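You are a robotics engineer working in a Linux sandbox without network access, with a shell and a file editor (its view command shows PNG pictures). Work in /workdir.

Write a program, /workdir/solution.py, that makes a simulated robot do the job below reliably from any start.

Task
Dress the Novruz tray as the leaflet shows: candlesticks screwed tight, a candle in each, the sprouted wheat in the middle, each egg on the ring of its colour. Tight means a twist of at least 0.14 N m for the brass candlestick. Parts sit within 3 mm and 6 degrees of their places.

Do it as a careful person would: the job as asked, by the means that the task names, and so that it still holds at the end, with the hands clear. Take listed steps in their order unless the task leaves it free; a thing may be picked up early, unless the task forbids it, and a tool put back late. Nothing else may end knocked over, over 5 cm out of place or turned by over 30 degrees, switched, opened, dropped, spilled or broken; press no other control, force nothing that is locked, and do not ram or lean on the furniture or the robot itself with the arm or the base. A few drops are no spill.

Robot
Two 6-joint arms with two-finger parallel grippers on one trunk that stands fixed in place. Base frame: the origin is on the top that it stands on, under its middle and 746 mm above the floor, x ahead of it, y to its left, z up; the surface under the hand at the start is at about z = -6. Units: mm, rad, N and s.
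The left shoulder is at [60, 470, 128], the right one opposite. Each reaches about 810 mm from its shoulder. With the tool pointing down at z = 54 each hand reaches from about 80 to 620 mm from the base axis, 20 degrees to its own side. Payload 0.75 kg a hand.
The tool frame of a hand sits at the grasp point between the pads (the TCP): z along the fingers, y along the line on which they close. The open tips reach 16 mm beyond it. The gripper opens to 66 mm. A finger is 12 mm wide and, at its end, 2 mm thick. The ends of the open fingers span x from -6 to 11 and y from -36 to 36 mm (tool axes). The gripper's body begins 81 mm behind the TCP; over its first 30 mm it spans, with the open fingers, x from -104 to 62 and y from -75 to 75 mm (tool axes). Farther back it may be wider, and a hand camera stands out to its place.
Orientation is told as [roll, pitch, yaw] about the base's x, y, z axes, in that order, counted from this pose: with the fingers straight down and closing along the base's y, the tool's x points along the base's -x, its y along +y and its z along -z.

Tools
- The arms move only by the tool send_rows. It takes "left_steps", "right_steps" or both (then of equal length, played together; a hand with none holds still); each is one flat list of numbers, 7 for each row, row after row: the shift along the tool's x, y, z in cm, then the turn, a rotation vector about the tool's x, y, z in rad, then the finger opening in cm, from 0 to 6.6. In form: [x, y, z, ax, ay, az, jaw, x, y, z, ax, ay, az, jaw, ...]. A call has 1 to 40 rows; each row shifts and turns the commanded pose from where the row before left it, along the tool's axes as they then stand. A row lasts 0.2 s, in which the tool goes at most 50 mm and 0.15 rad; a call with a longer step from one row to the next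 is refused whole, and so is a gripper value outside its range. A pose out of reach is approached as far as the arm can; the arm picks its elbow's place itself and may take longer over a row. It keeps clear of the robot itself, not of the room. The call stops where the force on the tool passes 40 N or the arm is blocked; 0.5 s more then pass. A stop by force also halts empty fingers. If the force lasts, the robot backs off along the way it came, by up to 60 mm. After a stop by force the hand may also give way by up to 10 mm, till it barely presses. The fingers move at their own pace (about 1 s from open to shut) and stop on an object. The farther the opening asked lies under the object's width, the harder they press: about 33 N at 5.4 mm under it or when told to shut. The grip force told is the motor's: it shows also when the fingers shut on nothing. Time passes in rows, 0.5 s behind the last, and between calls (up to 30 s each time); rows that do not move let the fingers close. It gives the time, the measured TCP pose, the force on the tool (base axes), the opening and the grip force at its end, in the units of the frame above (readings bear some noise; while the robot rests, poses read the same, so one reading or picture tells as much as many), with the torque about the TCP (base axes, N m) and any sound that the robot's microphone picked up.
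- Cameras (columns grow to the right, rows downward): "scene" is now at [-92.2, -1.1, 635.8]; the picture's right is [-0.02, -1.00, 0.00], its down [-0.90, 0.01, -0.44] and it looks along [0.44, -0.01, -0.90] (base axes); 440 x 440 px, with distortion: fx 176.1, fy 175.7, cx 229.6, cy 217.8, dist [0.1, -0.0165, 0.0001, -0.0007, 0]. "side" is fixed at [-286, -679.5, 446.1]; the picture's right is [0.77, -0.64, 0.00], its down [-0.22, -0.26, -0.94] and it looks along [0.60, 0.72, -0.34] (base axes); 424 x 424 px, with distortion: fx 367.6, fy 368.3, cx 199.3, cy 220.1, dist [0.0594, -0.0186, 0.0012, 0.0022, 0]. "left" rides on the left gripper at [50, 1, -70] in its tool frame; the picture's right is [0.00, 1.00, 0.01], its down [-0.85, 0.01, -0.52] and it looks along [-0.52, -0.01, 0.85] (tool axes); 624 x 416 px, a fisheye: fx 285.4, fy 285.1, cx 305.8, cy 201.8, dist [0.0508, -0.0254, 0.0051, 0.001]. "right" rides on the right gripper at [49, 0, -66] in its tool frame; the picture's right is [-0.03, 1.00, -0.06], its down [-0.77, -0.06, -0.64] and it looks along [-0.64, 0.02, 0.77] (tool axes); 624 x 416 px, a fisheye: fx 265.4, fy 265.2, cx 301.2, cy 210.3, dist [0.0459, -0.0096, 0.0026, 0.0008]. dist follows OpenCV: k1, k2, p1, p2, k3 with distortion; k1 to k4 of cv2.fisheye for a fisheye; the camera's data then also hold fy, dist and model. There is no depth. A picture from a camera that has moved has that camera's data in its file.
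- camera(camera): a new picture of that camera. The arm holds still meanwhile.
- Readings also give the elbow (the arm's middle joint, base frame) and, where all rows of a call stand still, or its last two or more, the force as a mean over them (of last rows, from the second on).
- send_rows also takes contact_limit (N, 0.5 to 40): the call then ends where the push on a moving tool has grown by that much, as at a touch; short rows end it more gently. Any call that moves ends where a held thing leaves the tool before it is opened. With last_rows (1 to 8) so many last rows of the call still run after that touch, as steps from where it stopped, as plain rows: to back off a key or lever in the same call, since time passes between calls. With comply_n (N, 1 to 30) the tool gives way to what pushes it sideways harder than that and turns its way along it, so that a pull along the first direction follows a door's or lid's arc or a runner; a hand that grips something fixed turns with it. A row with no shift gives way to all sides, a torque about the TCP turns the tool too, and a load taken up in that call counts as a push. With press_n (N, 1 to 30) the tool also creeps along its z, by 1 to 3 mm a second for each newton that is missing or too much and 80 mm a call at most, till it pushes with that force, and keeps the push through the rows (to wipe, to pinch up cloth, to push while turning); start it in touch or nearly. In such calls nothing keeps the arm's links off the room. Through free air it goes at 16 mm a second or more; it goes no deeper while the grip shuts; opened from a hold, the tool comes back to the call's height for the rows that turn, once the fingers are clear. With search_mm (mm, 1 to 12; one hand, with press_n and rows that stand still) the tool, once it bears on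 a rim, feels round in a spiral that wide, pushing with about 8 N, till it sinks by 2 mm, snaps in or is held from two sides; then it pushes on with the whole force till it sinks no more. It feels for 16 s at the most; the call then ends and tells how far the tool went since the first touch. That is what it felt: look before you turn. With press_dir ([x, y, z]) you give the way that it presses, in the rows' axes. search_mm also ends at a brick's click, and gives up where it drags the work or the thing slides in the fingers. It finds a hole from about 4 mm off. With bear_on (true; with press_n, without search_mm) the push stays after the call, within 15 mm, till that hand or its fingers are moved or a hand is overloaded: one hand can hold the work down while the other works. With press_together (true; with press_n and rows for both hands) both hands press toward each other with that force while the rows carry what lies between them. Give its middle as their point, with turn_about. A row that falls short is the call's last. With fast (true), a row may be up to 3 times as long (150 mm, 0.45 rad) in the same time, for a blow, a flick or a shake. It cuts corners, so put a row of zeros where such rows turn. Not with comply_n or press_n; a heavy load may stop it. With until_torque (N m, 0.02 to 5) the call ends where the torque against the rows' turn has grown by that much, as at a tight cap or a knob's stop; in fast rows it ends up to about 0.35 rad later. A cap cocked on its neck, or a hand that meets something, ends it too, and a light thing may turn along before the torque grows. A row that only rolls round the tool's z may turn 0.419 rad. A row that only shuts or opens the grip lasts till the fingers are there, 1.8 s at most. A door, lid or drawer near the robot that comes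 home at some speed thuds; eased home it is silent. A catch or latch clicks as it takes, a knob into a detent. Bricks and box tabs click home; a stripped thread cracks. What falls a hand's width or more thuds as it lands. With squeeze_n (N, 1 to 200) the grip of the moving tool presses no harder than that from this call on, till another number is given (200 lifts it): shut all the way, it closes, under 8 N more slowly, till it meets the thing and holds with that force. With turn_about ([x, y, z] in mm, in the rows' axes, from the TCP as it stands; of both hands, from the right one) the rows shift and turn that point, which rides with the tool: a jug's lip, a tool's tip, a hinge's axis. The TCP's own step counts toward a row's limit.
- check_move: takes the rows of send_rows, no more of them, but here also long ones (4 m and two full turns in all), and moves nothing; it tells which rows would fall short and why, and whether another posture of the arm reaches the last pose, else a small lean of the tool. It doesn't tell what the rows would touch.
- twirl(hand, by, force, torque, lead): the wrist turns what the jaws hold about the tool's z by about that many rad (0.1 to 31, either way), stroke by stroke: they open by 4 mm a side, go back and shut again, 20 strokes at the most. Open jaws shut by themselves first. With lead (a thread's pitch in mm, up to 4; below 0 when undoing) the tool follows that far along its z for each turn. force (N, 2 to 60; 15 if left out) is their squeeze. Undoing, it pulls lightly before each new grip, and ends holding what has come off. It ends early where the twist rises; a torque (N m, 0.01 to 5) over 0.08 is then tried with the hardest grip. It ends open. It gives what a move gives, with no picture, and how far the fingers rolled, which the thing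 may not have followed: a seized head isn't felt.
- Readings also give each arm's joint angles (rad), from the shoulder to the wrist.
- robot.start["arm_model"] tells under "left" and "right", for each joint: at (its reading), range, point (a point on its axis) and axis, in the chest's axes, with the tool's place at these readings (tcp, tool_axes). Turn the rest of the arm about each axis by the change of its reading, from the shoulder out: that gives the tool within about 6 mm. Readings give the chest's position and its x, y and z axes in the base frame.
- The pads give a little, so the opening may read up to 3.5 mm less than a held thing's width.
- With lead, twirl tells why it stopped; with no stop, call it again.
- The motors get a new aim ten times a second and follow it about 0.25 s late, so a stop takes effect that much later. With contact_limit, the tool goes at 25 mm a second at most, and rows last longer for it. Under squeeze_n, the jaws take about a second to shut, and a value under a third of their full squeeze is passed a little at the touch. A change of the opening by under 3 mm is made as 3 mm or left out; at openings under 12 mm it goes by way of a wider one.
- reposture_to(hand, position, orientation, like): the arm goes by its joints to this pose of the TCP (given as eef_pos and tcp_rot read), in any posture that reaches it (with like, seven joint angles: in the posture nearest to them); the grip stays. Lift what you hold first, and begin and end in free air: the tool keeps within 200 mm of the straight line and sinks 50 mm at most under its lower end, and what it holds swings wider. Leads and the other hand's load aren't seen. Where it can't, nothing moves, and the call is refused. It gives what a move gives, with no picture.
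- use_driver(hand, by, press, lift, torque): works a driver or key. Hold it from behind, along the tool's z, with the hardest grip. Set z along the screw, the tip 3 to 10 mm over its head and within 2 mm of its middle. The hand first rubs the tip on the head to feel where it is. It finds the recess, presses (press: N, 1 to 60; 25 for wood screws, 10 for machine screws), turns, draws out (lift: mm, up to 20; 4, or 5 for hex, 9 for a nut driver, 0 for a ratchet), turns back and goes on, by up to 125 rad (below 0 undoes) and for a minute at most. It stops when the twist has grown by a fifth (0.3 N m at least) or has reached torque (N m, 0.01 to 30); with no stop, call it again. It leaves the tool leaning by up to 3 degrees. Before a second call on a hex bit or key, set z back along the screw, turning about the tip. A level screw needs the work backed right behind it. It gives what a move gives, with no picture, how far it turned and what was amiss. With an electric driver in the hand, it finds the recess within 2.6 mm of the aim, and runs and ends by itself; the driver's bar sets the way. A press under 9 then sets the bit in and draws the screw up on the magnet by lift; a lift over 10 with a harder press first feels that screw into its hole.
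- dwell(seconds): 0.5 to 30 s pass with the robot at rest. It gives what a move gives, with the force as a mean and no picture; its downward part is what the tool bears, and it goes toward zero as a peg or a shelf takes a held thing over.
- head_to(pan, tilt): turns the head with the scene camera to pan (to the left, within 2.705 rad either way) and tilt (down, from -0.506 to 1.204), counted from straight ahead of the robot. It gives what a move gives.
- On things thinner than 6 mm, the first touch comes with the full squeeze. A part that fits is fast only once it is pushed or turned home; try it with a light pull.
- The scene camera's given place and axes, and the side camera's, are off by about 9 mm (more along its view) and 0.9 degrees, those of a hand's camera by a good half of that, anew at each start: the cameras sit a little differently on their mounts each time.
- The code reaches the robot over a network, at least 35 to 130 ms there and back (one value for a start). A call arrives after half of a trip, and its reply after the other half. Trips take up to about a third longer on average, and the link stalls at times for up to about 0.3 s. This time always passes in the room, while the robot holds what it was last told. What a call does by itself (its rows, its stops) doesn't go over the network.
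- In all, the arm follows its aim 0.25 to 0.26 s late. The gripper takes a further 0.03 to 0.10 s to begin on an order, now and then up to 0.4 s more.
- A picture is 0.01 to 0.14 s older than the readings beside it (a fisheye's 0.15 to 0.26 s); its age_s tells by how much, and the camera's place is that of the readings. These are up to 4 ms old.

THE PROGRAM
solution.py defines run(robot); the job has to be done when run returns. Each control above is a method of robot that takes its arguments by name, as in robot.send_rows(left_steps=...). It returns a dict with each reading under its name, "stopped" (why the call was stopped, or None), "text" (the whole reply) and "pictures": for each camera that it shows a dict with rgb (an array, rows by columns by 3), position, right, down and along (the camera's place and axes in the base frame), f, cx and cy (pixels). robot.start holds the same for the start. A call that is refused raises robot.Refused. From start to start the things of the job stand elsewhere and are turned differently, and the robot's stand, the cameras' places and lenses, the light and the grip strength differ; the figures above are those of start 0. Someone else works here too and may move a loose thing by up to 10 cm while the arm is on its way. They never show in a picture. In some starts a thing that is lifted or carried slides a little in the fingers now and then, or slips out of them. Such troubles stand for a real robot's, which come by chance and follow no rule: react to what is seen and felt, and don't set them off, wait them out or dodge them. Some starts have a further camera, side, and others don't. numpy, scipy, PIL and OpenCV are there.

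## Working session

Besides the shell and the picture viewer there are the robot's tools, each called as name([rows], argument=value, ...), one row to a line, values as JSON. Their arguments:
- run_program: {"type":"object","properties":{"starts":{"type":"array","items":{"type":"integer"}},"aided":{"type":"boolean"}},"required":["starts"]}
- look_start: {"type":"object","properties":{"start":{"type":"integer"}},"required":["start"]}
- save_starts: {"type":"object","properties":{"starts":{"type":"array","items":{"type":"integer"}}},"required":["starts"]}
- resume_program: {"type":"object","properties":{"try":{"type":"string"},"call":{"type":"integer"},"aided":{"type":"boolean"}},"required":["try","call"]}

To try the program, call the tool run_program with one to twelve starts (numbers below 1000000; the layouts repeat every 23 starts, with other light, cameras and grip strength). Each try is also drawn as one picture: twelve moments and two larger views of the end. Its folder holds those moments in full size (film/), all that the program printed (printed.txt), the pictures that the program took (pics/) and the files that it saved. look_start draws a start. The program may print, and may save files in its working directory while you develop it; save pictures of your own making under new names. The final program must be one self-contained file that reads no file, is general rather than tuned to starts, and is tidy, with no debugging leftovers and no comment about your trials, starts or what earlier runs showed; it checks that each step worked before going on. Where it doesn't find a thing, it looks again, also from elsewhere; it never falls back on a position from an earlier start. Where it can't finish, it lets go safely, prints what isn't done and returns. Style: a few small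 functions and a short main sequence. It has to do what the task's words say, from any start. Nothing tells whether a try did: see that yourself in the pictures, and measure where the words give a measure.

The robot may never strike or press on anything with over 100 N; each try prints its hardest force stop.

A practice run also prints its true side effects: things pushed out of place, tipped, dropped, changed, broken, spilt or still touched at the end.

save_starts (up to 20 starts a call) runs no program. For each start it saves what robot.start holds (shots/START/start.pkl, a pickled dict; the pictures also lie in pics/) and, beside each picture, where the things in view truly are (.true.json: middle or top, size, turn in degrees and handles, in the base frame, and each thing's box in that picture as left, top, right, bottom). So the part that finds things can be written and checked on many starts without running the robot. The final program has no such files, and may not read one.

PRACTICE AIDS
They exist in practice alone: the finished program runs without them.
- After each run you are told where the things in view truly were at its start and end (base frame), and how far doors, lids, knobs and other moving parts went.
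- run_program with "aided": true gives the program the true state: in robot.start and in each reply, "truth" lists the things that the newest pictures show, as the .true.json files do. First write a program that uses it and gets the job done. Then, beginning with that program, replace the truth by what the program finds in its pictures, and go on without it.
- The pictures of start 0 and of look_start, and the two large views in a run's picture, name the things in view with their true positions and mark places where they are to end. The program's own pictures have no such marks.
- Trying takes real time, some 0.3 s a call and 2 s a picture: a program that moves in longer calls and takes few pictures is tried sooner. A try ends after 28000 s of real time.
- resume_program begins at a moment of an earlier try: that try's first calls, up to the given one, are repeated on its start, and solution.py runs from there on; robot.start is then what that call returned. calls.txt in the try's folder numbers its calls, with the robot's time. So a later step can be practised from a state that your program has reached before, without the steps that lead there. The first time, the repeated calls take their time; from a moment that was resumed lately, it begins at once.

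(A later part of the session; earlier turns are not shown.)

```bash
cd /workdir; cat src/50_calib.py src/60_table.py src/70_plan.py
```

```text
# ---------------------------------------------------------------- calibration

# Camera places: share of the way from shoulder to tray, offset forward, height, turn of the hand.
TRAY_VIEWS = [(0.44, 130, 260, 1.0), (0.84, -60, 320, 0.8), (0.89, -70, 200, 0.8), (0.67, 120, 330, -0.2),
              (0.93, 60, 190, -0.5), (0.97, 100, 200, -1.8), (0.45, 130, 270, -1.9), (0.45, -30, 320, -0.6)]


def calibrate(arms, sightings, tray):
    """Find the errors of both arms, and the tray's pose and size, from edge matches of the tray."""
    count = len(ERROR_SPREAD)

    def adopt(x):
        arms[0].errors, arms[1].errors = x[:count], x[count:2 * count]
        for match in sightings:
            match.view.pose = match.view.arm.tool(match.view.q) @ match.view.arm.camera()
        return tray @ nudge([0, 0, *x[-5:-1]]) @ np.diag([1 + x[-1]] * 3 + [1])

    def misses(x):
        T = adopt(x)
        return np.concatenate([match.misses(T) for match in sightings])

    x, spread = np.zeros(2 * count + 5), np.r_[ERROR_SPREAD, ERROR_SPREAD, 5, 20, 20, 8, 0.1]
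    for noise in (8, 2, 0.5):
        x = solve(misses, x, spread, noise, 2)
    return adopt(x), np.array([np.median(abs(match.misses(adopt(x)))) for match in sightings])


def sight_tray(arm, tray, relief):
    """Picture the tray from all round."""
    middle, sightings = tray[:3, 3], []
    way = (middle - arm.shoulder) * [1, 1, 0]
    for share, ahead, height, turn in TRAY_VIEWS:
        eyes = (arm.shoulder * [1, 1, 0] + unit(way) * share * min(norm(way), 540)
                + np.cross(Z, unit(way)) * arm.sign * ahead + height * Z + np.outer(range(5), [-25, 0, 20]))
        q = arm.joints(arm.aimed(eyes, middle, np.full(5, np.arctan2(way[1], way[0]) + arm.sign * turn), 0.3))
        for q in q[in_range(q) & (relief.risk(arm, q) == 0)][:1]:
            travel(arm, q, relief, rest=1)
            view = arm.past_fingers(arm.look())
            seen, support = fit_tray([view], spot_tray(view, middle, 200))
            dbg('sight', support)
            if support > 0.5:
                sightings.append(view.match(TRAY, seen, 1.5))
    return sightings


# ---------------------------------------------------------------- the table and what lies on it


class Thing:
    """A thing on the table; its pose carries its scale, and is None while it is not known."""

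    def __init__(self, name, model, colour=None):
        self.name, self.model, self.colour, self.pose, self.placed = name, model, colour, None, False
        self.loose = model is STICK

    @property
    def foot(self):
        return self.model.parts[0].foot * Z

    def cloud(self):
        return apply(self.pose, self.model.cloud)


def pillar(x, y, radius, height):
    points = grid(*[np.arange(-radius, radius + 1, 3)] * 2, [height])
    return points[norm(points[:, :2]) <= radius] + [x, y, 0]


MIDDLE, EXTENT = (270, 0), (370, 620)  # the part of the table within reach
ROBOT = np.vstack([pillar(0, 0, 30, 700), pillar(0, 0, 58, 25), pillar(60, 470, 75, 400), pillar(60, -470, 75, 400),
                   grid(np.arange(-150, 178, 3), np.r_[-578:-362:3, 364:580:3], [14])])


class Table:
    """The arms and all that is known of the table."""

    def __init__(self, robot):
        self.robot, self.arms = robot, [Arm(robot, side) for side in ("left", "right")]
        self.arms[1].partner, self.arms[0].partner = self.arms
        self.tray, self.leaflet = Thing("tray", TRAY), Thing("leaflet", LEAFLET)
        self.stand, self.board = Thing("egg stand", STAND), Thing("candle board", BOARD)
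        self.sticks = [Thing("candlestick", STICK, "brass") for _ in STUDS]
        self.candles = [Thing("candle", CANDLE, "red") for _ in STUDS]
        self.eggs = [Thing(colour + " egg", EGG, colour) for colour in RINGS]
        self.wheat = Thing("sprouted wheat", POT, "grass")
        self.things = [*self.eggs, self.wheat, *self.candles, *self.sticks]
        self.clutter, self.views = grid(np.arange(100, 520, 3), np.arange(-500, 500, 3), [135]), []
        self.active = self.arms[0]

    def others(self, thing):
        return [other for other in self.things if other is not thing and other.pose is not None]

    def relief(self, without=None):
        """The height map, perhaps without one thing; the clutter, whose height is a guess, then slopes down to it."""
        fixtures = [fixture for fixture in (self.tray, self.leaflet, self.stand, self.board) if fixture.pose is not None]
        clutter, floor = self.clutter.copy(), self.tray.pose[2, 3]
        if without:
            away = norm((clutter - without.pose[:3, 3])[:, :2]) - without.model.parts[0].top
            clutter[:, 2] = np.minimum(clutter[:, 2], floor + np.maximum(away - 12, 2))
        return Relief(np.vstack([ROBOT, clutter, *map(Thing.cloud, fixtures + self.others(without))]), floor)

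    def unhidden(self, view, thing, point):
        """The view without the other things that stand nearer to its camera than a point."""
        eye = view.pose[:3, 3]
        return view.without(other.cloud()[::5] for other in self.others(thing) if norm(other.pose[:3, 3] - eye) < norm(point - eye))

    def floor(self, x, y):
        """A place on the table top, as a pose with the things' scale."""
        return pose(size(self.tray.pose) * np.eye(3), [x, y, self.tray.pose[2, 3]])

    def park(self, arm):
        home = arm.joints(pose(DOWN, [300, arm.sign * 480, 240]))
        if abs(home - arm.q).max() > 0.15:
            travel(arm, home, self.relief())

    def use(self, arm):
        """Make room for one arm."""
        self.park(arm.partner)
        self.active = arm
        return arm

    def picture(self, target, distance, taken=(), thing=None):
        near = norm((target - self.active.shoulder)[:2]) < 600
        arm, relief = self.use(self.active if near else self.arms[int(target[1] < 0)]), self.relief()
        screens, axis = (self.relief(thing), unit(thing.pose[:3, 2])) if thing else (relief, 0 * Z)
        travel(arm, vantage(arm, target, distance, relief, screens, taken, axis), relief, rest=1)
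        return arm.past_fingers(arm.look())

    def on_tray(self, T):
        return norm(apply(inv(self.tray.pose), T[:3, 3])[:2]) < TRAY_RADIUS - 10

    def tray_as_seen(self, views, spread=SLIGHT):
        """The tray's pose as it shows in views from close by; where it is hidden, a tight candlestick tells it."""
        bare = [view.without(thing.cloud()[::5] for thing in self.others(None)) for view in views]
        T, support = fit_tray(bare, self.tray.pose, spread)
        dbg('tray', (T - self.tray.pose)[:3, 3], support); shot(self.tray, T, views)
        for stick in self.sticks:
            if support < 0.3 and not stick.loose:
                shown = [self.unhidden(view, stick, stick.pose[:3, 3]) for view in views]
                seen, support = fit(STICK, stick.pose, shown, (8, 6, 4, 3, 2), SLIGHT)
                dbg('by stick', (seen - stick.pose)[:3, 3], support); shot(stick, seen, views)
                T = seen @ inv(stick.pose) @ self.tray.pose
        if support >= 0.3 and apart(T, self.tray.pose) < 8:
            return T
        if any(view.match(TRAY, self.tray.pose, 2).shown > 150 and (view.pose - T)[2, 3] > 45 for view in bare):
            raise Setback("the tray is not where it was")
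        return self.tray.pose

    def move_tray(self, T):
        """Note a new pose of the tray; what stands on it goes with it."""
        for thing in self.others(None):
            if self.on_tray(thing.pose):
                thing.pose = T @ inv(self.tray.pose) @ thing.pose
        self.tray.pose = T


def find_tray(table):
    """Look for the tray from above."""
    before, views = table.tray.pose, []
    for _ in range(4):
        views.append(table.picture(before[:3, 3], 290, views))
        found = []
        for T in (before, spot_tray(views[-1], before[:3, 3], 240, [size(before)])):
            load = [apply(T @ inv(before), thing.cloud()[::5]) for thing in table.things if thing.placed]
            found.append(fit_tray([views[-1].without(load)], T, FLAT))
        T, support = max(found, key=SECOND)
        dbg('find_tray', (T - before)[:3, 3], [round(float(s), 2) for _, s in found]); shot(table.tray, T, views[-1:])
        if support > 0.5:
            return table.move_tray(T)
    raise Setback("the tray is nowhere to be seen")


def find_fixture(fixture, views, floor, extent, headings, spread=FLAT):
    groups = distinct(fixture.model, spot(fixture.model, None, views, floor, extent, headings, 4.0), 6, 4)
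    fits = [fit(fixture.model, T, best_views(views, T[:3, 3] * [1, 1, 0], 4), (8, 6, 4, 3, 2, 2), spread)
            for group in groups for T in group]
    fixture.pose, support = max(fits, key=SECOND, default=(fixture.pose, 0))
    dbg(fixture.name, support, fixture.pose[:3, 3])


def find_clutter(table):
    """Points on top of whatever else lies about; the far end of the table, which shows poorly, counts as taken."""
    xs, ys, z = np.arange(170, 720, 3.0), np.arange(-740, 740, 3.0), table.tray.pose[2, 3]
    points, table.clutter = grid(xs, ys, [z]), ROBOT[:1]
    known = table.relief().clearance(points + Z).reshape(len(xs), len(ys)) < 0.5
    patches = np.uint8((overhead(table.views, xs, ys, z + 15, covered) > 0.4) & ~known)
    heaps = ndimage.binary_dilation(broad(patches, 6), iterations=2, mask=patches) | (xs[:, None] > 510)
    height = np.minimum(12 * ndimage.distance_transform_edt(heaps), 85).ravel()
    return (points + height[:, None] * Z)[height > 0]


def rate(table, thing, T, support, views):
    """How likely a fit is the thing: by its edges, by its colour and by not being sunk in the table or tray."""
    sunk = table.tray.pose[2, 3] + TRAY_FLOOR * table.on_tray(T) - apply(T, thing.model.cloud)[:, 2].min()
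    return support * min(1, 2 * tinted(thing.model, thing.colour, T, views)) * np.interp(sunk, [4, 10], [1, 0.3])


def candidates(table, thing, views, floor, extent, places):
    """Poses that a thing may have, each with a rating up to 1; best first."""
    taken = cKDTree(np.vstack([apply(other.pose, 0.5 * other.model.cloud[::9]) for other in table.others(thing)] + [ROBOT[:1]]))
    found = spot(thing.model, thing.colour, views, floor, extent, around(24), 2.0)
    found = [T for T in found if taken.query(apply(T, thing.model.heart))[0] > 14]
    standing, lying = [T for T in found if tilt(T) < 1], [T for T in found if tilt(T) > 1]
    rated = []
    for group in distinct(thing.model, standing, places, 1) + distinct(thing.model, lying, places, 5):
        near = best_views(views, group[0][:3, 3], 4)
        group += [shift(7 * way) @ T for T in group if tilt(T) < 1 for way in level(around(4))]
        T, _ = max((fit(thing.model, T, near, (6, 4, 3), freedom(thing, T)) for T in group), key=SECOND)
        T, support = fit(thing.model, T, near, (4, 3, 2), freedom(thing, T))
        rated.append((T, rate(table, thing, T, support, near)))
    return sorted(rated, key=SECOND, reverse=True)


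def freedom(thing, T):
    """Things with a flat foot stand straight, if they stand."""
    return UPRIGHT if thing.model is not EGG and tilt(T) < 0.5 else LOOSE


def survey(table):
    """Picture the whole table, and note where the egg stand and the candle board are."""
    table.views = []
    for arm in table.arms:
        for x, y in [(130, 420), (290, 420), (450, 400), (450, 220), (330, 40), (290, 220), (130, 160)]:
            table.views.append(table.picture(np.array([x, arm.sign * y, 0]), 340))
    find_fixture(table.stand, table.views, table.floor(*MIDDLE), EXTENT, around(72)[:18])
    find_fixture(table.board, table.views, table.floor(*MIDDLE), EXTENT, around(72))


def lookalikes(thing, T):
    """A pose and those that look much like it: eggs and fallen candles end for end, the candles also slid along."""
    fallen = thing.model is CANDLE and tilt(T) > 8
    flips = (0, 180) if fallen or thing.model is EGG else (0,)
    slides = (0, -14, 14) if fallen else (0,)
    return [T @ nudge([flip, 0, 0, 0, 0, slide - 2.4 * bool(flip)]) for flip in flips for slide in slides]


def grounded(table, thing, T):
    """A standing candle's foot may be hidden in its holder, but it is no higher than the board."""
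    if thing.model is not CANDLE or tilt(T) > 8 or table.on_tray(T):
        return T
    above = apply(T, thing.foot)[2] - table.tray.pose[2, 3]
    return shift((np.clip(above, 0, 8 * size(T)) - above) * Z) @ T


def best_fit(table, thing, guesses, views):
    """The best close fit of a thing from guessed poses, with its rating."""
    fits = [polish(thing.model, T, views) for guess in guesses for T in lookalikes(thing, grounded(table, thing, guess))]
    return max(((grounded(table, thing, T), rate(table, thing, T, support, views)) for T, support in fits), key=SECOND)


def inspect(table, thing, T):
    """Look closely for a thing where it should have the pose T; gives the views if it is there or near."""
    before, views = thing.pose, []
    for _ in range(3):
        expected = thing.pose = T
        for _ in range(2):
            view = table.picture(T[:3, 3], 150 + thing.model.parts[0].top, views[-1:], thing)
            views = [*views[-1:], table.unhidden(view, thing, T[:3, 3])]
        T, rating = best_fit(table, thing, [T], views)
        if rating < 0.6:
            found = candidates(table, thing, views, table.floor(*expected[:2, 3]), (150, 150), 3)
            T, rating = best_fit(table, thing, [expected, *map(FIRST, found[:2])], views)
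        dbg('inspect', thing.name, T[:3, 3], tilt(T), rating, truly(table, thing, T)); shot(thing, T, views)
        sideways = min(abs(unit(view.pose[:3, 3] - T[:3, 3]) @ unit(T[:3, 2])) for view in views) < 0.85
        if rating > 0.45 and sideways and apart(T, expected) < 45:
            thing.pose = T
            return views
        if rating < 0.25:
            break
    thing.pose = before
    return []


def locate(table, thing):
    """Find a thing's exact pose: where it was last seen, or else anywhere on the table."""
    views = thing.pose is not None and inspect(table, thing, thing.pose)
    if views:
        return views
    for fresh in (False, True):
        if fresh:
            survey(table)
        for T, rating in candidates(table, thing, table.views, table.floor(*MIDDLE), EXTENT, 8)[:3]:
            views = rating > 0.12 and inspect(table, thing, T)
            if views:
                return views
    raise Setback("it is nowhere to be seen")


def take_stock(table):
    """Note where each thing lies, so that the arms keep clear of it, and look closer at those in doubt."""
    ratings = {}
    for thing in table.things:
        found = candidates(table, thing, table.views, table.floor(*MIDDLE), EXTENT, 8)
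        thing.pose, ratings[thing] = found[0] if found else (None, 0)
        dbg('survey', thing.name, [(T[:3, 3].round().tolist(), round(float(r), 2)) for T, r in found[:3]], truly(table, thing))
    for thing in table.things:
        if ratings[thing] < 0.5:
            with contextlib.suppress(Setback):
                locate(table, thing)


def spot_leaflet(table, view):
    """Find the leaflet that stands behind the tray, roughly, in a view of the scene camera."""
    behind = shift([table.tray.pose[0, 3] + 350, 40, -5])
    find_fixture(table.leaflet, [view], behind, (220, 480), np.radians(np.arange(-15, 16, 3)), (1, 1, 5, 25, 25, 12))


def fit_leaflet(table):
    """Find the leaflet's exact place in the survey's views."""
    T = table.leaflet.pose
    T = pose(swing(T[:3, 2], Z) @ T[:3, :3], [*T[:2, 3], table.tray.pose[2, 3] + 265])
    near = best_views(table.views, apply(T, [-141, 0, -265]), 5)
    guesses = [T @ nudge(x) for x in grid([0], [0], [-4, 0, 4], [-20, -7, 7], [-15, 0, 15], [0])]
    table.leaflet.pose, _ = max((fit(LEAFLET, guess, near, (8, 6, 4, 3, 2), FLAT) for guess in guesses), key=SECOND)
    dbg('leaflet', _, truly(table, table.leaflet, table.leaflet.pose @ shift([-45, 0, -132.5])))


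def get_bearings(table):
    """Find the tray and the leaflet, calibrate both arms on the tray and survey the table."""
    view = View(table.robot.start["pictures"]["scene"])
    table.tray.pose = spot_tray(view, [290, 20, -5], 280)
    table.clutter = table.clutter[abs(table.clutter[:, 1] - table.tray.pose[1, 3]) > 170]
    spot_leaflet(table, view)
    table.leaflet.pose = shift(-25 * X) @ table.leaflet.pose
    table.park(table.arms[0])
    sightings = sum((sight_tray(table.use(arm), table.tray.pose, table.relief()) for arm in table.arms[::-1]), [])
    table.tray.pose, misses = calibrate(table.arms, sightings, table.tray.pose)
    dbg('calibrated', table.tray.pose[:3, 3], size(table.tray.pose) * 270, misses)
    table.park(table.arms[0])
    view = View(table.robot.camera(camera="scene")["pictures"]["scene"])
    seen = spot_tray(view, table.tray.pose[:3, 3], 200)
    view.pose[:3, :3] = swing(*(T[:3, 3] - view.pose[:3, 3] for T in (seen, table.tray.pose))) @ view.pose[:3, :3]
    spot_leaflet(table, view)
    survey(table)
    fit_leaflet(table)
    take_stock(table)
    table.clutter = find_clutter(table)


# ---------------------------------------------------------------- planning grasps and regrasps

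# Heights on the axis at which a thing is held, the height when the hand comes from its foot, its width there, how
# much wider the fingers open, the place on the pads, the squeeze, and how deep the thing goes into its seat.
Hold = collections.namedtuple("Hold", "heights low width spare pad squeeze depth")
HOLDS = {EGG: Hold([-2.5], -2.5, 44, 12, (2.5, 0, 8), 12, 5.5), STICK: Hold([19], -25, 28, 14, (0.5, 0, 7), 200, 4.5),
         POT: Hold([-17], -22, 56, 14, (2.5, 0, 8), 15, 9.5), CANDLE: Hold([-3, 30], -10, 19, 20, (2.5, 0, 9), 20, 21)}
LEANS, TURNS = np.radians(np.arange(-180, 180, 9)), around(36)


def opening(thing):
    return min(HOLDS[thing.model].width * size(thing.pose) + HOLDS[thing.model].spare, 66)


def grasps(thing):
    """Tool poses in the thing's frame that hold it across its axis; a lean of zero comes from its top."""
    hold = HOLDS[thing.model]
    height, lean = grid(hold.heights, LEANS).T
    height[abs(lean) > 1.8] = hold.low
    return pose(rot(np.outer(lean, Y)) @ DOWN, np.outer(height * size(thing.pose), Z)) @ shift(np.negative(hold.pad))


def retreat(tool):
    """The way up along which a thing slides out from between the fingers."""
    return unit(Z - tool[..., :3, 1] * tool[..., 2:3, 1])


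def options(arm, thing, T, holds, relief, failed=()):
    """The tool poses, and their costs, for each hold turned about the axis of a thing at T."""
    tools = rigid(T) @ pose(rot(np.outer(TURNS, Z)), np.zeros(3)) @ holds[:, None]
    costs = np.full(tools.shape[:2], np.inf)
    able = (tools[..., 2, 2] < -0.33) & (abs(tools[..., 2, 1]) < 0.55)
    for back in (0, 30):
        if able.any():
            able[able] = in_range(arm.joints(shift(back * retreat(tools[able])) @ tools[able]))
    if able.any():
        chosen = tools[able]
        q, above = arm.joints(chosen), arm.joints(shift(30 * retreat(chosen)) @ chosen)
        risk = np.maximum(relief.risk(arm, q, opening(thing)), relief.risk(arm, above, opening(thing)))
        cramp = np.exp(-np.minimum(q - JOINT_LOW, JOINT_HIGH - q).min(1) / 0.1)
        gaze, foot = chosen[:, :3, :3] @ GAZE, apply(T, thing.foot) - (chosen @ arm.mount)[:, :3, 3]
        end_on = abs(gaze @ unit(T[:3, 2])) - (0.55 if thing.model is EGG else 0.72)
        blind = 4 * end_on.clip(0) + (gaze[:, 2] + 0.3).clip(0) + 1.5 * (angle(gaze, foot) - 0.42).clip(0)
        awkward = 0.4 * (1 + chosen[:, 2, 2]) + 2 * chosen[:, 2, 1] ** 2 + 0.03 * abs(q[:, 5])
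        lever = (norm(chosen[:, :3, 3] - apply(T, thing.foot)) - 70).clip(0) / 80
        tried = sum(np.exp(-4 * np.sum((chosen - tool)[:, :3, :3] ** 2, (1, 2))) for tool in failed)
        costs[able] = 3 * risk ** 3 + 10 * (risk - 1).clip(0) + cramp + blind + awkward + lever + tried
    return tools, costs


def rests(table, thing, goal, relief):
    """Poses in which a thing can be set down for a new grip, with their costs."""
    scale, middle = size(thing.pose), (thing.pose[:3, 3] + goal[:3, 3]) / 2
    spots = grid(np.arange(100, 430, 40), np.arange(-440, 441, 40), [0])
    cells = relief.cells(spots[:, None] + circles([(1, 0), (18, 0)]))
    high, low = relief.layers[cells][..., -1].max(1), relief.layers[cells][..., 0].min(1)
    flat = (high - low < 1) & (high < table.tray.pose[2, 3] + 10) & (norm(spots - table.tray.pose[:3, 3]) > TRAY_RADIUS)
    spots = (spots + high[:, None] * Z)[flat]
    spots = spots[np.argsort(norm(spots - middle))][:40]
    lying = {EGG: (100, 21.4), STICK: (81, 19.6), POT: (95, 27), CANDLE: (90, 9.6)}[thing.model]
    poses = [(pose(scale * rot(heading * Z) @ rot(np.radians(lying[0]) * Y), spot + scale * lying[1] * Z), 1.0)
             for spot in spots[::5] for heading in around(8)]
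    if thing.model is EGG:
        seats = apply(table.stand.pose, NESTS + (12 + EGG_SEAT) * Z)
        seats = [seat for seat in seats if relief.clearance(seat + circles([(15, -8)])).min() > 6]
    else:
        centre = apply(table.tray.pose, TRAY_FLOOR * Z)
        free = thing.model is not POT and relief.clearance(centre + 25 * Z) > 10
        seats = np.vstack([spots] + [centre] * int(free)) - scale * thing.foot
    return poses + [(pose(scale * np.eye(3), seat), 0.0) for seat in seats]


def plan(table, thing, goal, failed):
    """The first transfer of the cheapest series that brings a thing to its goal: arm, tool pose and where to."""
    relief, holds = table.relief(thing), grasps(thing)

    def cheapest(T):
        return np.concatenate([options(arm, thing, T, holds, relief)[1].min(1) for arm in table.arms])

    picks = [options(arm, thing, thing.pose, holds, relief, failed) for arm in table.arms]
    tools, costs = map(np.concatenate, zip(*picks))
    stops, arrive = [goal], cheapest(goal)[None]
    if (costs.min(1) + arrive).min() > 1.6:
        poses, fees = zip(*rests(table, thing, goal, relief))
        there = np.array([cheapest(T) for T in poses])
        fees = 1.2 + np.array(fees) + [(norm(T[:3, 3] - thing.pose[:3, 3]) + norm(T[:3, 3] - goal[:3, 3])) / 2000 for T in poses]
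        for _ in range(3):
            arrive = np.vstack([arrive[0], there + (fees + (there + arrive.min(0)).min(1))[:, None]])
        stops += poses
    totals = costs.min(1) + arrive
    stop, hold = np.unravel_index(totals.argmin(), totals.shape)
    if totals.min() > 60:
        raise Setback("there is no way to take hold of it")
    dbg('plan', thing.name, table.arms[hold // len(holds)].side, 'lean', np.degrees(LEANS[hold % len(LEANS)]), 'pick', costs[hold].min(), 'total', totals.min(), 'to', stop and stops[stop][:3, 3], tilt(stops[stop]))
    return table.arms[hold // len(holds)], tools[hold, costs[hold].argmin()], stops[stop]
```

```bash
cd /workdir; cat src/80_hands.py src/90_main.py; cat dev/rec.py; cat dev/ck.py
```

```text
# ---------------------------------------------------------------- picking up and setting down


def aligned(T, like):
    """The pose T of a round thing, turned about its axis to be as like another pose as can be."""
    return pose(swing(like[:3, 2], T[:3, 2]) @ like[:3, :3], T[:3, 3])


def check_grip(thing, arm):
    if abs(arm.gap + 0.5 - HOLDS[thing.model].width * size(thing.pose)) > 6:
        raise Setback("it is not held as meant")


def grip(thing, arm):
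    arm.grip(0, HOLDS[thing.model].squeeze)
    check_grip(thing, arm)


def hold_at(thing, arm, T):
    thing.pose, arm.held = T, inv(arm.tool()) @ T
    arm.load = apply(arm.held, thing.model.cloud[::11])


def fit_held_candle(candle, expected, view):
    """One picture hardly tells how far off a candle's foot is, so only a long slide along its axis is believed."""
    slid = [fit(CANDLE, expected @ shift(slide * Z), [view], (11, 8, 6, 4, 3, 2), SNUG) for slide in (0, -12, -24, 12)]
    T, support = polish(CANDLE, max(slid, key=SECOND)[0], [view])
    foot, axis = apply(T, candle.foot), unit(T[:3, 2])
    doubted = np.interp((foot - apply(expected, candle.foot)) @ axis, [-16, -8, -5, 5, 8, 16], [0, -5, -5, 5, 5, 0])
    sight = foot - view.pose[:3, 3]
    return shift(-sight * doubted / (sight @ axis)) @ T, support


def fit_held(thing, expected, view):
    """The pose and support of a held thing, which may have slid down in the fingers."""
    if thing.model is CANDLE:
        return fit_held_candle(thing, expected, view)
    found = polish(thing.model, expected, [view])
    if found[1] < 0.45:
        return max(found, polish(thing.model, shift(-11 * Z) @ expected, [view]), key=SECOND)
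    return found


def in_hand(thing, arm):
    """Look how the held thing sits in the hand; gives the view."""
    check_grip(thing, arm)
    view = arm.look()
    expected = arm.tool() @ arm.held
    T, support = fit_held(thing, expected, view)
    dbg('held', (inv(arm.tool()) @ T - arm.held)[:3, 3], tilt(T, expected), support, 'tilt', tilt(T), truly(None, thing, T))
    shot(thing, T, [view])
    if support < 0.3:
        raise Setback("it does not show between the fingers")
    hold_at(thing, arm, aligned(T, expected))
    return view


def pick(table, thing, arm, tool):
    """Grasp a thing, after a last look from just above it, and lift it."""
    pad, arm.jaw = np.array(HOLDS[thing.model].pad), opening(thing)
    travel(table.use(arm), arm.joints(shift(30 * retreat(tool)) @ tool), table.relief(), rest=1)
    view = arm.look()
    T, support = polish(thing.model, thing.pose, [view], 0.55)
    dbg('hover', (T - thing.pose)[:3, 3], np.degrees(angle(T[:3, 2], thing.pose[:3, 2])), support, truly(table, thing, T))
    shot(thing, T, [view])
    needed = 0.27 if tinted(thing.model, thing.colour, T, [view]) > 0.27 else 0.7
    if support < needed or max(apart(T, thing.pose), tilt(T, thing.pose)) > 8:
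        raise Setback("it has been moved")
    tool, thing.pose = aligned(T, thing.pose) @ inv(thing.pose) @ tool, aligned(T, thing.pose)
    arm.settle(shift(20 * retreat(tool)) @ tool, pad, 2.0)
    arm.settle(shift(7 * retreat(tool)) @ tool)
    arm.settle(tool, pad, 1.2)
    arm.held = inv(arm.tool()) @ thing.pose
    arm.held[1, 3] = 0
    grip(thing, arm)
    arm.follow(arm.line(arm.q, 40 * Z), pace=20)
    try:
        in_hand(thing, arm)
    except Setback:
        if arm.gap > 5:
            arm.ease(tool)
        raise


def placings(thing, arm, target, relief):
    """The tool poses that set the held thing down at the pose target, and their costs."""
    return [part[0] for part in options(arm, thing, target, inv(rigid(arm.held))[None], relief)]


def carry(table, thing, arm, target):
    """Bring the held thing to a little above the pose target; gives that pose, turned as it is held."""
    relief = table.relief(thing)
    tools, costs = placings(thing, arm, target, relief)
    q = arm.joints(shift((HOLDS[thing.model].depth + 20) * Z) @ tools)
    best = np.argmin(costs + 0.05 * abs(q - arm.q).max(1))
    dbg('carry', costs[best], q[best])
    if costs[best] > 20:
        raise Setback("it cannot be set down as it is held")
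    travel(arm, q[best], relief, rest=1)
    return tools[best] @ arm.held


def release(thing, arm):
    arm.load = arm.load[:0]
    arm.stay()
    arm.grip(opening(thing))
    arm.follow(arm.line(arm.q, 30 * retreat(arm.tool())), pace=10)


def put(table, thing, arm, target, depth=0):
    """Set the held thing down at the pose target, in a seat that deep.

    On the seat's rim it is wiggled, then aimed anew. A soft arm that presses down slides outward, so it aims short.
    """
    target, carried = carry(table, thing, arm, target), arm.held
    place, entry = apply(inv(table.tray.pose), target[:3, 3]), min(depth, 7)
    inward = unit((arm.shoulder - target[:3, 3]) * [1, 1, 0])

    def tool(height, short=0.0):
        return shift(height * Z + short * inward) @ aligned(target, thing.pose) @ inv(arm.held)

    def offset_seen():
        view = in_hand(thing, arm)
        if table.on_tray(target):
            target[:3, 3] = apply(table.tray_as_seen([arm.past_fingers(view)]), place)
        dbg('  rel', apply(thing.pose, thing.foot) - apply(target, thing.foot), offby(table, thing, place))
        return apply(thing.pose - target, thing.foot)

    def entered():
        *aside, height = offset_seen()
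        return height < depth - entry / 2 and np.hypot(*aside) < 5.5 and tilt(thing.pose) < 5

    offset_seen()
    for short in (0.7, 1.5, 0.3, 2.2, -0.5, 1.1):
        if tilt(arm.held, carried) > 7:
            target, carried = carry(table, thing, arm, target), arm.held
        arm.settle(tool(depth + 10, short), apply(arm.held, thing.foot), 2)
        offset_seen()
        arm.settle(tool(depth + 6.5, short))
        arm.settle(tool(depth + 3, short), apply(arm.held, thing.foot), 0.6)
        touch = tool(depth - entry - 1, short)
        arm.ease(touch, pace=4)
        if not depth or entered():
            break
        arm.ease(*shift(1.3 * level(np.arange(6) * np.pi / 2.5)) @ touch, touch, pace=3)
        if entered():
            break
        if thing.model is CANDLE:
            hold_at(thing, arm, shift((depth - (thing.pose - target)[2, 3]) * Z) @ thing.pose)
        arm.follow(arm.line(arm.q, 8 * Z), pace=7)
    else:
        raise Setback("it does not go into its seat")
    arm.ease(tool(-2, 0.5), pace=4)
    thing.pose = arm.tool() @ arm.held
    dbg('  last', offby(table, thing, place))
    release(thing, arm)


def set_aside(table, thing, arm):
    """Put the held thing on the free spot that suits its hold best."""
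    relief = table.relief(thing)
    spots = [(fee + placings(thing, arm, T, relief)[1].min(), T) for T, fee in rests(table, thing, thing.pose, relief)]
    if not spots:
        raise Setback("there is no free spot for it")
    put(table, thing, arm, min(spots, key=FIRST)[1])


def let_go(table, thing, arm):
    """Empty the hand after a setback: set its load aside, or else lower it onto whatever lies below."""
    arm.grip(0, HOLDS[thing.model].squeeze)
    if len(arm.load) and arm.gap > 5:
        with contextlib.suppress(Setback):
            return set_aside(table, thing, arm)
    if len(arm.load):
        points, relief = apply(arm.tool(), arm.load), table.relief(thing)
        drop = max((points[:, 2] - relief.top[relief.cells(points)]).min(), 0)
        thing.pose = shift(-drop * Z) @ arm.tool() @ arm.held
        with contextlib.suppress(Setback):
            arm.follow(arm.line(arm.q, -drop * (arm.gap > 5) * Z), pace=10)
    with contextlib.suppress(Setback):
        release(thing, arm)


def widest_stroke(table, stick):
    """The arm, tool pose and angle of the longest free turn of a hand on a candlestick; far out, the hand leans a bit."""
    relief, rolls, hold, strokes = table.relief(stick), np.arange(-2.7, 2.71, 0.1), HOLDS[STICK], []
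    for arm in table.arms:
        leans = rot(np.outer(np.radians(range(12)), unit(np.cross(stick.pose[:3, 3] - arm.shoulder, Z))))
        tools = pose(leans @ DOWN, apply(stick.pose, hold.heights[0] * Z)) @ shift(np.negative(hold.pad))
        for tool in tools[in_range(arm.joints(shift(22 * Z) @ tools))][:1]:
            q = np.c_[np.tile(arm.joints(tool)[:5], (len(rolls), 1)), rolls]
            free = (relief.risk(arm, q, opening(stick)) < 0.6) & (abs(arm.tool(q)[:, 2, 1]) < 0.05)
            strokes += [(arm, arm.tool(q[run][0]), np.ptp(rolls[run])) for run, in ndimage.find_objects(*ndimage.label(free))]
    strokes = [stroke for stroke in strokes if stroke[2] > 0.35]
    if not strokes:
        raise Setback("there is no room to turn it")
    return max(strokes, key=lambda stroke: stroke[2] - norm(stroke[1][:3, 3] - stroke[0].shoulder) / 100)


def height_on_stud(table, stick, arm, seated):
    """Look how far a candlestick is above its seat, and where the light tray has crept to."""
    view = arm.look()
    table.move_tray(table.tray_as_seen([arm.past_fingers(view)], FLAT))
    seat = table.tray_as_seen([arm.past_fingers(view)]) @ shift(seated)
    guess = shift((stick.pose - seat)[2, 3] * Z) @ seat
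    stick.pose, support = fit(STICK, guess, [view], (10, 7, 5, 3, 2, 2), (0.02, 0.02, 0.001, 0.1, 0.1, 5))
    dbg('stroke', (stick.pose - seat)[:3, 3], support, truly(table, stick)); shot(stick, stick.pose, [view])
    if support < 0.3:
        raise Setback("it has come off its stud")
    return (stick.pose - seat)[2, 3]


def tighten(table, stick, place):
    """Screw a candlestick down on its stud stroke by stroke, and pull it tight with a last slow turn.

    That turn asks for a twist well over the tight one, and for less of a margin where the fingers slip first.
    """
    stick.pose = table.tray.pose @ shift(place)
    arm, tool, stroke = widest_stroke(table, stick)
    arm.jaw, resisted, margin = opening(stick), False, 0.5
    travel(table.use(arm), arm.joints(shift(30 * Z) @ tool), table.relief())
    arm.settle(shift(20 * Z) @ tool, Z, 2)
    reach = tool[:3, 3] - stick.pose[:3, 3]
    for _ in range(8 + int(30 / stroke)):
        height = height_on_stud(table, stick, arm, place - THREAD * Z)
        arm.settle(pose(tool[:3, :3], stick.pose[:3, 3] + reach), Z, 0.8)
        grip(stick, arm)
        arm.stay(1.2)
        last = resisted and height < 1.5
        resisted = arm.roll(0.6, TIGHT * (1 + margin)) if last else arm.roll(stroke, TIGHT / 2)
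        arm.stay()
        arm.grip(opening(stick))
        if last and resisted:
            stick.loose = False
            return arm.follow(arm.line(arm.q, 30 * Z), pace=10)
        margin = max(margin - 0.2 * last, 0.1)
        arm.follow([np.r_[arm.q[:5], arm.joints(tool)[5]]])
    raise Setback("it does not get tight")


# ---------------------------------------------------------------- the job


# How far a thing may seem to be beside and above its place, and how far it may seem to lean.
TOLERANCES = {STICK: (10, 10, 10), POT: (4, 3, 6.5), EGG: (3, 4, 2.8), CANDLE: (6, 4, 6.5)}


def lean_seen(thing, views):
    """How far a thing leans; an egg is fitted in each view by itself, lest the cameras' errors pass for a lean."""
    if thing.model is not EGG:
        return tilt(thing.pose)
    return tilt(sum(fit(EGG, thing.pose, [view], (5, 4, 3, 2, 2), LOOSE)[0] for view in views))


def sits(table, thing, place, views):
    """Whether the views show a thing upright in its place on the tray; once it did, it may lean a little more."""
    if apart(thing.pose, table.tray.pose @ shift(place)) > 20:
        return False
    off = apply(inv(table.tray_as_seen(views)), thing.pose[:3, 3]) - place
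    dbg('RESULT', thing.name, off, lean_seen(thing, views), offby(table, thing, place))
    aside, above, lean = TOLERANCES[thing.model]
    return norm(off[:2]) < aside and off[2] < above and lean_seen(thing, views) < lean + 1.5 * thing.placed


def bring(table, thing, place):
    """Bring a thing to its place on the tray and see that it sits there; gives what is amiss, if anything."""
    failed, trouble = [], "it does not stay in its place"
    for attempt in range(12):
        checkpoint(table)
        try:
            if attempt:
                find_tray(table)
            thing.placed = sits(table, thing, place, locate(table, thing))
            if not thing.placed:
                goal = table.tray.pose @ shift(place)
                arm, tool, stop = plan(table, thing, goal, failed)
                failed.append(tool)
                pick(table, thing, arm, tool)
                put(table, thing, arm, stop, HOLDS[thing.model].depth * size(goal) * (stop is goal))
                failed.pop()
            elif thing.loose:
                tighten(table, thing, place)
            else:
                return None
        except Setback as setback:
            dbg('SETBACK', thing.name, setback)
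            trouble = str(setback)
            if not table.active.jaw:
                let_go(table, thing, table.active)
    return f"{thing.name}: {trouble}"


def leaflet_steps(table):
    """The things and their places on the tray, in the leaflet's order."""
    def leftward(place):
        return apply(table.tray.pose, np.array(place))[1]

    studs = sorted(STUDS, key=leftward, reverse=True)
    eggs = sorted(table.eggs, key=lambda egg: leftward(RINGS[egg.colour]))
    return ([(stick, stud + (STUD_SEAT + THREAD + 27.5) * Z) for stick, stud in zip(table.sticks, studs)]
            + [(table.wheat, (TRAY_FLOOR + 50) * Z)]
            + [(egg, RINGS[egg.colour] + (RING_TOP + EGG_SEAT) * Z) for egg in eggs]
            + [(candle, stud + (STUD_SEAT + 33.8 + 62.8) * Z) for candle, stud in zip(table.candles, studs)])


def dress_tray(table):
    """Take the leaflet's steps, then see once more to all that stands loose."""
    steps = leaflet_steps(table)
    for thing, place in [step for step in steps if step[0].loose or not step[0].placed] + steps[2:-1]:
        trouble = bring(table, thing, place)
        if trouble:
            raise Setback(trouble)


def run(robot):
    table = Table(robot)
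    try:
        get_bearings(table)
        dress_tray(table)
    except Setback as setback:
        missing = [thing.name for thing in table.things if thing.loose or not thing.placed]
        print(f"Stopped at {setback}. Not done: {', '.join(missing)}.")
    for arm in table.arms:
        with contextlib.suppress(Setback):
            table.park(arm)


import pickle, time as _time, traceback, os, json, io
class Recorder:
    def __init__(s,robot):
        s.r=robot; s.start=robot.start; s.Refused=robot.Refused; s.f=open('log.pkl','wb'); s.n=0; s.truth=robot.start.get('truth'); s.t=0; s.tray=None; s.last=''; s.table=None
        s.dump('start',{},robot.start)
    def dump(s,name,kw,rep):
        if isinstance(rep,dict):
            s.tray=next((t for t in rep.get('truth',[]) if 'tray' in t['name']),s.tray)
            rep=dict(rep); rep['pictures']={k:dict(p,rgb=cv2.imencode('.png',p['rgb'])[1].tobytes()) for k,p in rep.get('pictures',{}).items()}
        pickle.dump((name,kw,rep),s.f); s.f.flush()
    def __getattr__(s,name):
        def call(**kw):
            s.n+=1
            try: rep=getattr(s.r,name)(**kw)
            except s.Refused as e: s.dump(name,kw,str(e)); dbg('REFUSED',name,e); raise
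            s.last={x:v for x,v in rep.items() if not x.startswith(('left_','right_','chest','head','left j','right j','stopped in')) and x not in('text','time','truth','pictures','arm_model') and v}
            s.truth=rep.get('truth',s.truth); s.t=rep.get('time',s.t); s.dump(name,kw,rep); return rep
        return call
_run=run
def dbg(*a):
    with open('lead.txt' if a[0] in('LEAD','creep') else 'dbg.txt','a') as f, np.printoptions(precision=1,suppress=True,linewidth=200): print(f'[{REC.n} {REC.t:.0f}s]',*[round(float(x),2) if isinstance(x,(float,np.floating)) else x for x in a],file=f)
def truly(table,thing,T=None):
    table=REC.table=table or REC.table; T=thing.pose if T is None else T
    if REC.tray is None or T is None: return ''
    tr=REC.tray; G=rigid(table.tray.pose)@inv(pose(rot(Z*np.radians(tr['yaw'])),[*tr['centre'][:2],tr['foot_top_z'][0]]))
    c=[t for t in REC.truth if set(thing.name.split())<=set(t['name'].split()) and 'size' in t]
    if not c: return '<?>'
    t=min(c,key=lambda t:norm(t['centre']-T[:3,3])); return '<err %.1f %.1f %.1f tilt %s>'%(*(T[:3,3]-apply(G,np.array(t['centre']))),t['tilt'])
def offby(table,thing,place):
    if REC.tray is None: return ''
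    tr=REC.tray; P=apply(pose(size(table.tray.pose)*rot(Z*np.radians(tr['yaw'])),[*tr['centre'][:2],(tr['foot_top_z'][0]+tr['centre'][2]+tr['foot_top_z'][1])/3-10*size(table.tray.pose)]),place)
    c=[t for t in REC.truth if set(thing.name.split())<=set(t['name'].split()) and 'size' in t]
    if not c: return '<?>'
    t=min(c,key=lambda t:norm(t['centre']-thing.pose[:3,3])); return '<true %.1f %.1f %.1f tilt %s>'%(*(t['centre']-P),t['tilt'])
class Enough(BaseException): pass
def shot(thing,T,views):
    with open('shots.pkl','ab') as f: pickle.dump((REC.n,thing.name,T,[(v.call,v.pose,v.arm.tool(v.q)) for v in views]),f)
_vi=View.__init__
def _vinit(s,p): _vi(s,p); s.call=REC.n
View.__init__=_vinit
def _things(t): return [t.tray,t.leaflet,t.stand,t.board,*t.things]
def checkpoint(t):
    if REC.t>float(open('/workdir/dev/limit.txt').read()) or open('dbg.txt').read().count('SETBACK')>7: raise Enough
    REC.table=t
    st=dict(arms=[{k:v for k,v in a.__dict__.items() if k not in('robot','partner')} for a in t.arms],things=[{k:v for k,v in a.__dict__.items() if k!='model'} for a in _things(t)],clutter=np.float32(t.clutter),views=[(getattr(v,'dir',os.getcwd()),v.call,v.pose) for v in t.views],tray=REC.tray)
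    pickle.dump(st,open(f'ck{REC.n}.pkl','wb')); dbg('CK')
def restore(path,robot):
    import sys; sys.path.insert(0,'/workdir/dev'); import util
    st=pickle.load(open(path,'rb')); logs={d:util.readlog(d) for d in {v[0] for v in st['views']}}
    robot.start=util.start(0); t=Table(robot); robot.tray=st['tray']
    for a,d in zip(t.arms+_things(t),st['arms']+st['things']): a.__dict__.update(d)
    t.clutter=st['clutter']
    for d,c,P in st['views']:
        v=View(list(logs[d][c][2]['pictures'].values())[0]); v.pose=P; v.dir=d; v.call=c; t.views.append(v)
    return t
def run(robot):
    global REC
    REC=Recorder(robot); t=_time.process_time()
    try:
        if robot.start.get('time',1)>0:
            path=open('/workdir/dev/resume.txt').read().strip(); table=restore(path,REC); n=int(path.split('ck')[-1][:-4])
            for _ in range(n): REC.dump('skip',{},'')
            REC.n=n; dbg('resumed'); dress_tray(table)
        else: _run(REC)
    except Enough: dbg('CUT')
    import resource; dbg('cpu',_time.process_time()-t,'MB',resource.getrusage(0).ru_maxrss//1024)
from shots import *
import sol
sol.dbg=lambda *a:None; sol.shot=sol.truly=sol.offby=lambda *a:''
class R: pass
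def things(t): return [t.tray,t.leaflet,t.stand,t.board,*t.things]
def cks(d): return sorted(int(p.split('ck')[-1][:-4]) for p in glob.glob(d+'/ck*.pkl'))
def load(run,s,n=None):
    d=rundir(run,s); L=readlog(d); n=max(c for c in cks(d) if c<=n) if n else cks(d)[0]; st=pickle.load(open(f'{d}/ck{n}.pkl','rb'))
    r=R(); r.start=L[0][2]; t=Table(r)
    for a,x in zip(t.arms+things(t),st['arms']+st['things']): a.__dict__.update(x)
    t.clutter=st['clutter']; t.views=[getview(L,c,P) for _,c,P in st['views']]
    return t,L
def fingers(t,L):
    V=[]
    for v in t.views:
        a=t.arms[L[v.call][1]['camera']=='right']; tool=v.pose@inv(a.camera()); V.append(v.without(apply(tool,f) for f in finger_points(66)))
    t.views=V
def mosaic(views,xs,ys,z):
    P=grid(xs,ys,[z]).reshape(len(xs),len(ys),3); tot,w=0,1e-3
    for v in views:
        uv=v.project(P); sh=(sample(v.clear,uv)>3)*unit(v.pose[:3,3]-P)[...,2].clip(0)**4
        tot=tot+sh[...,None]*sample(v.rgb,uv); w=w+sh
    return np.uint8(tot/w[...,None]),P
def top_map(t):
    im,P=mosaic(t.views,np.arange(760,0,-2.5),np.arange(760,-760,-2.5),t.tray.pose[2,3]+15); r=t.relief(); h=r.top[r.cells(P)]-t.tray.pose[2,3]
    for lv,c in((3,(0,255,0)),(50,(255,0,255))): cv2.drawContours(im,cv2.findContours(np.uint8(h>lv),cv2.RETR_LIST,cv2.CHAIN_APPROX_NONE)[0],-1,c,1)
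    return im
```

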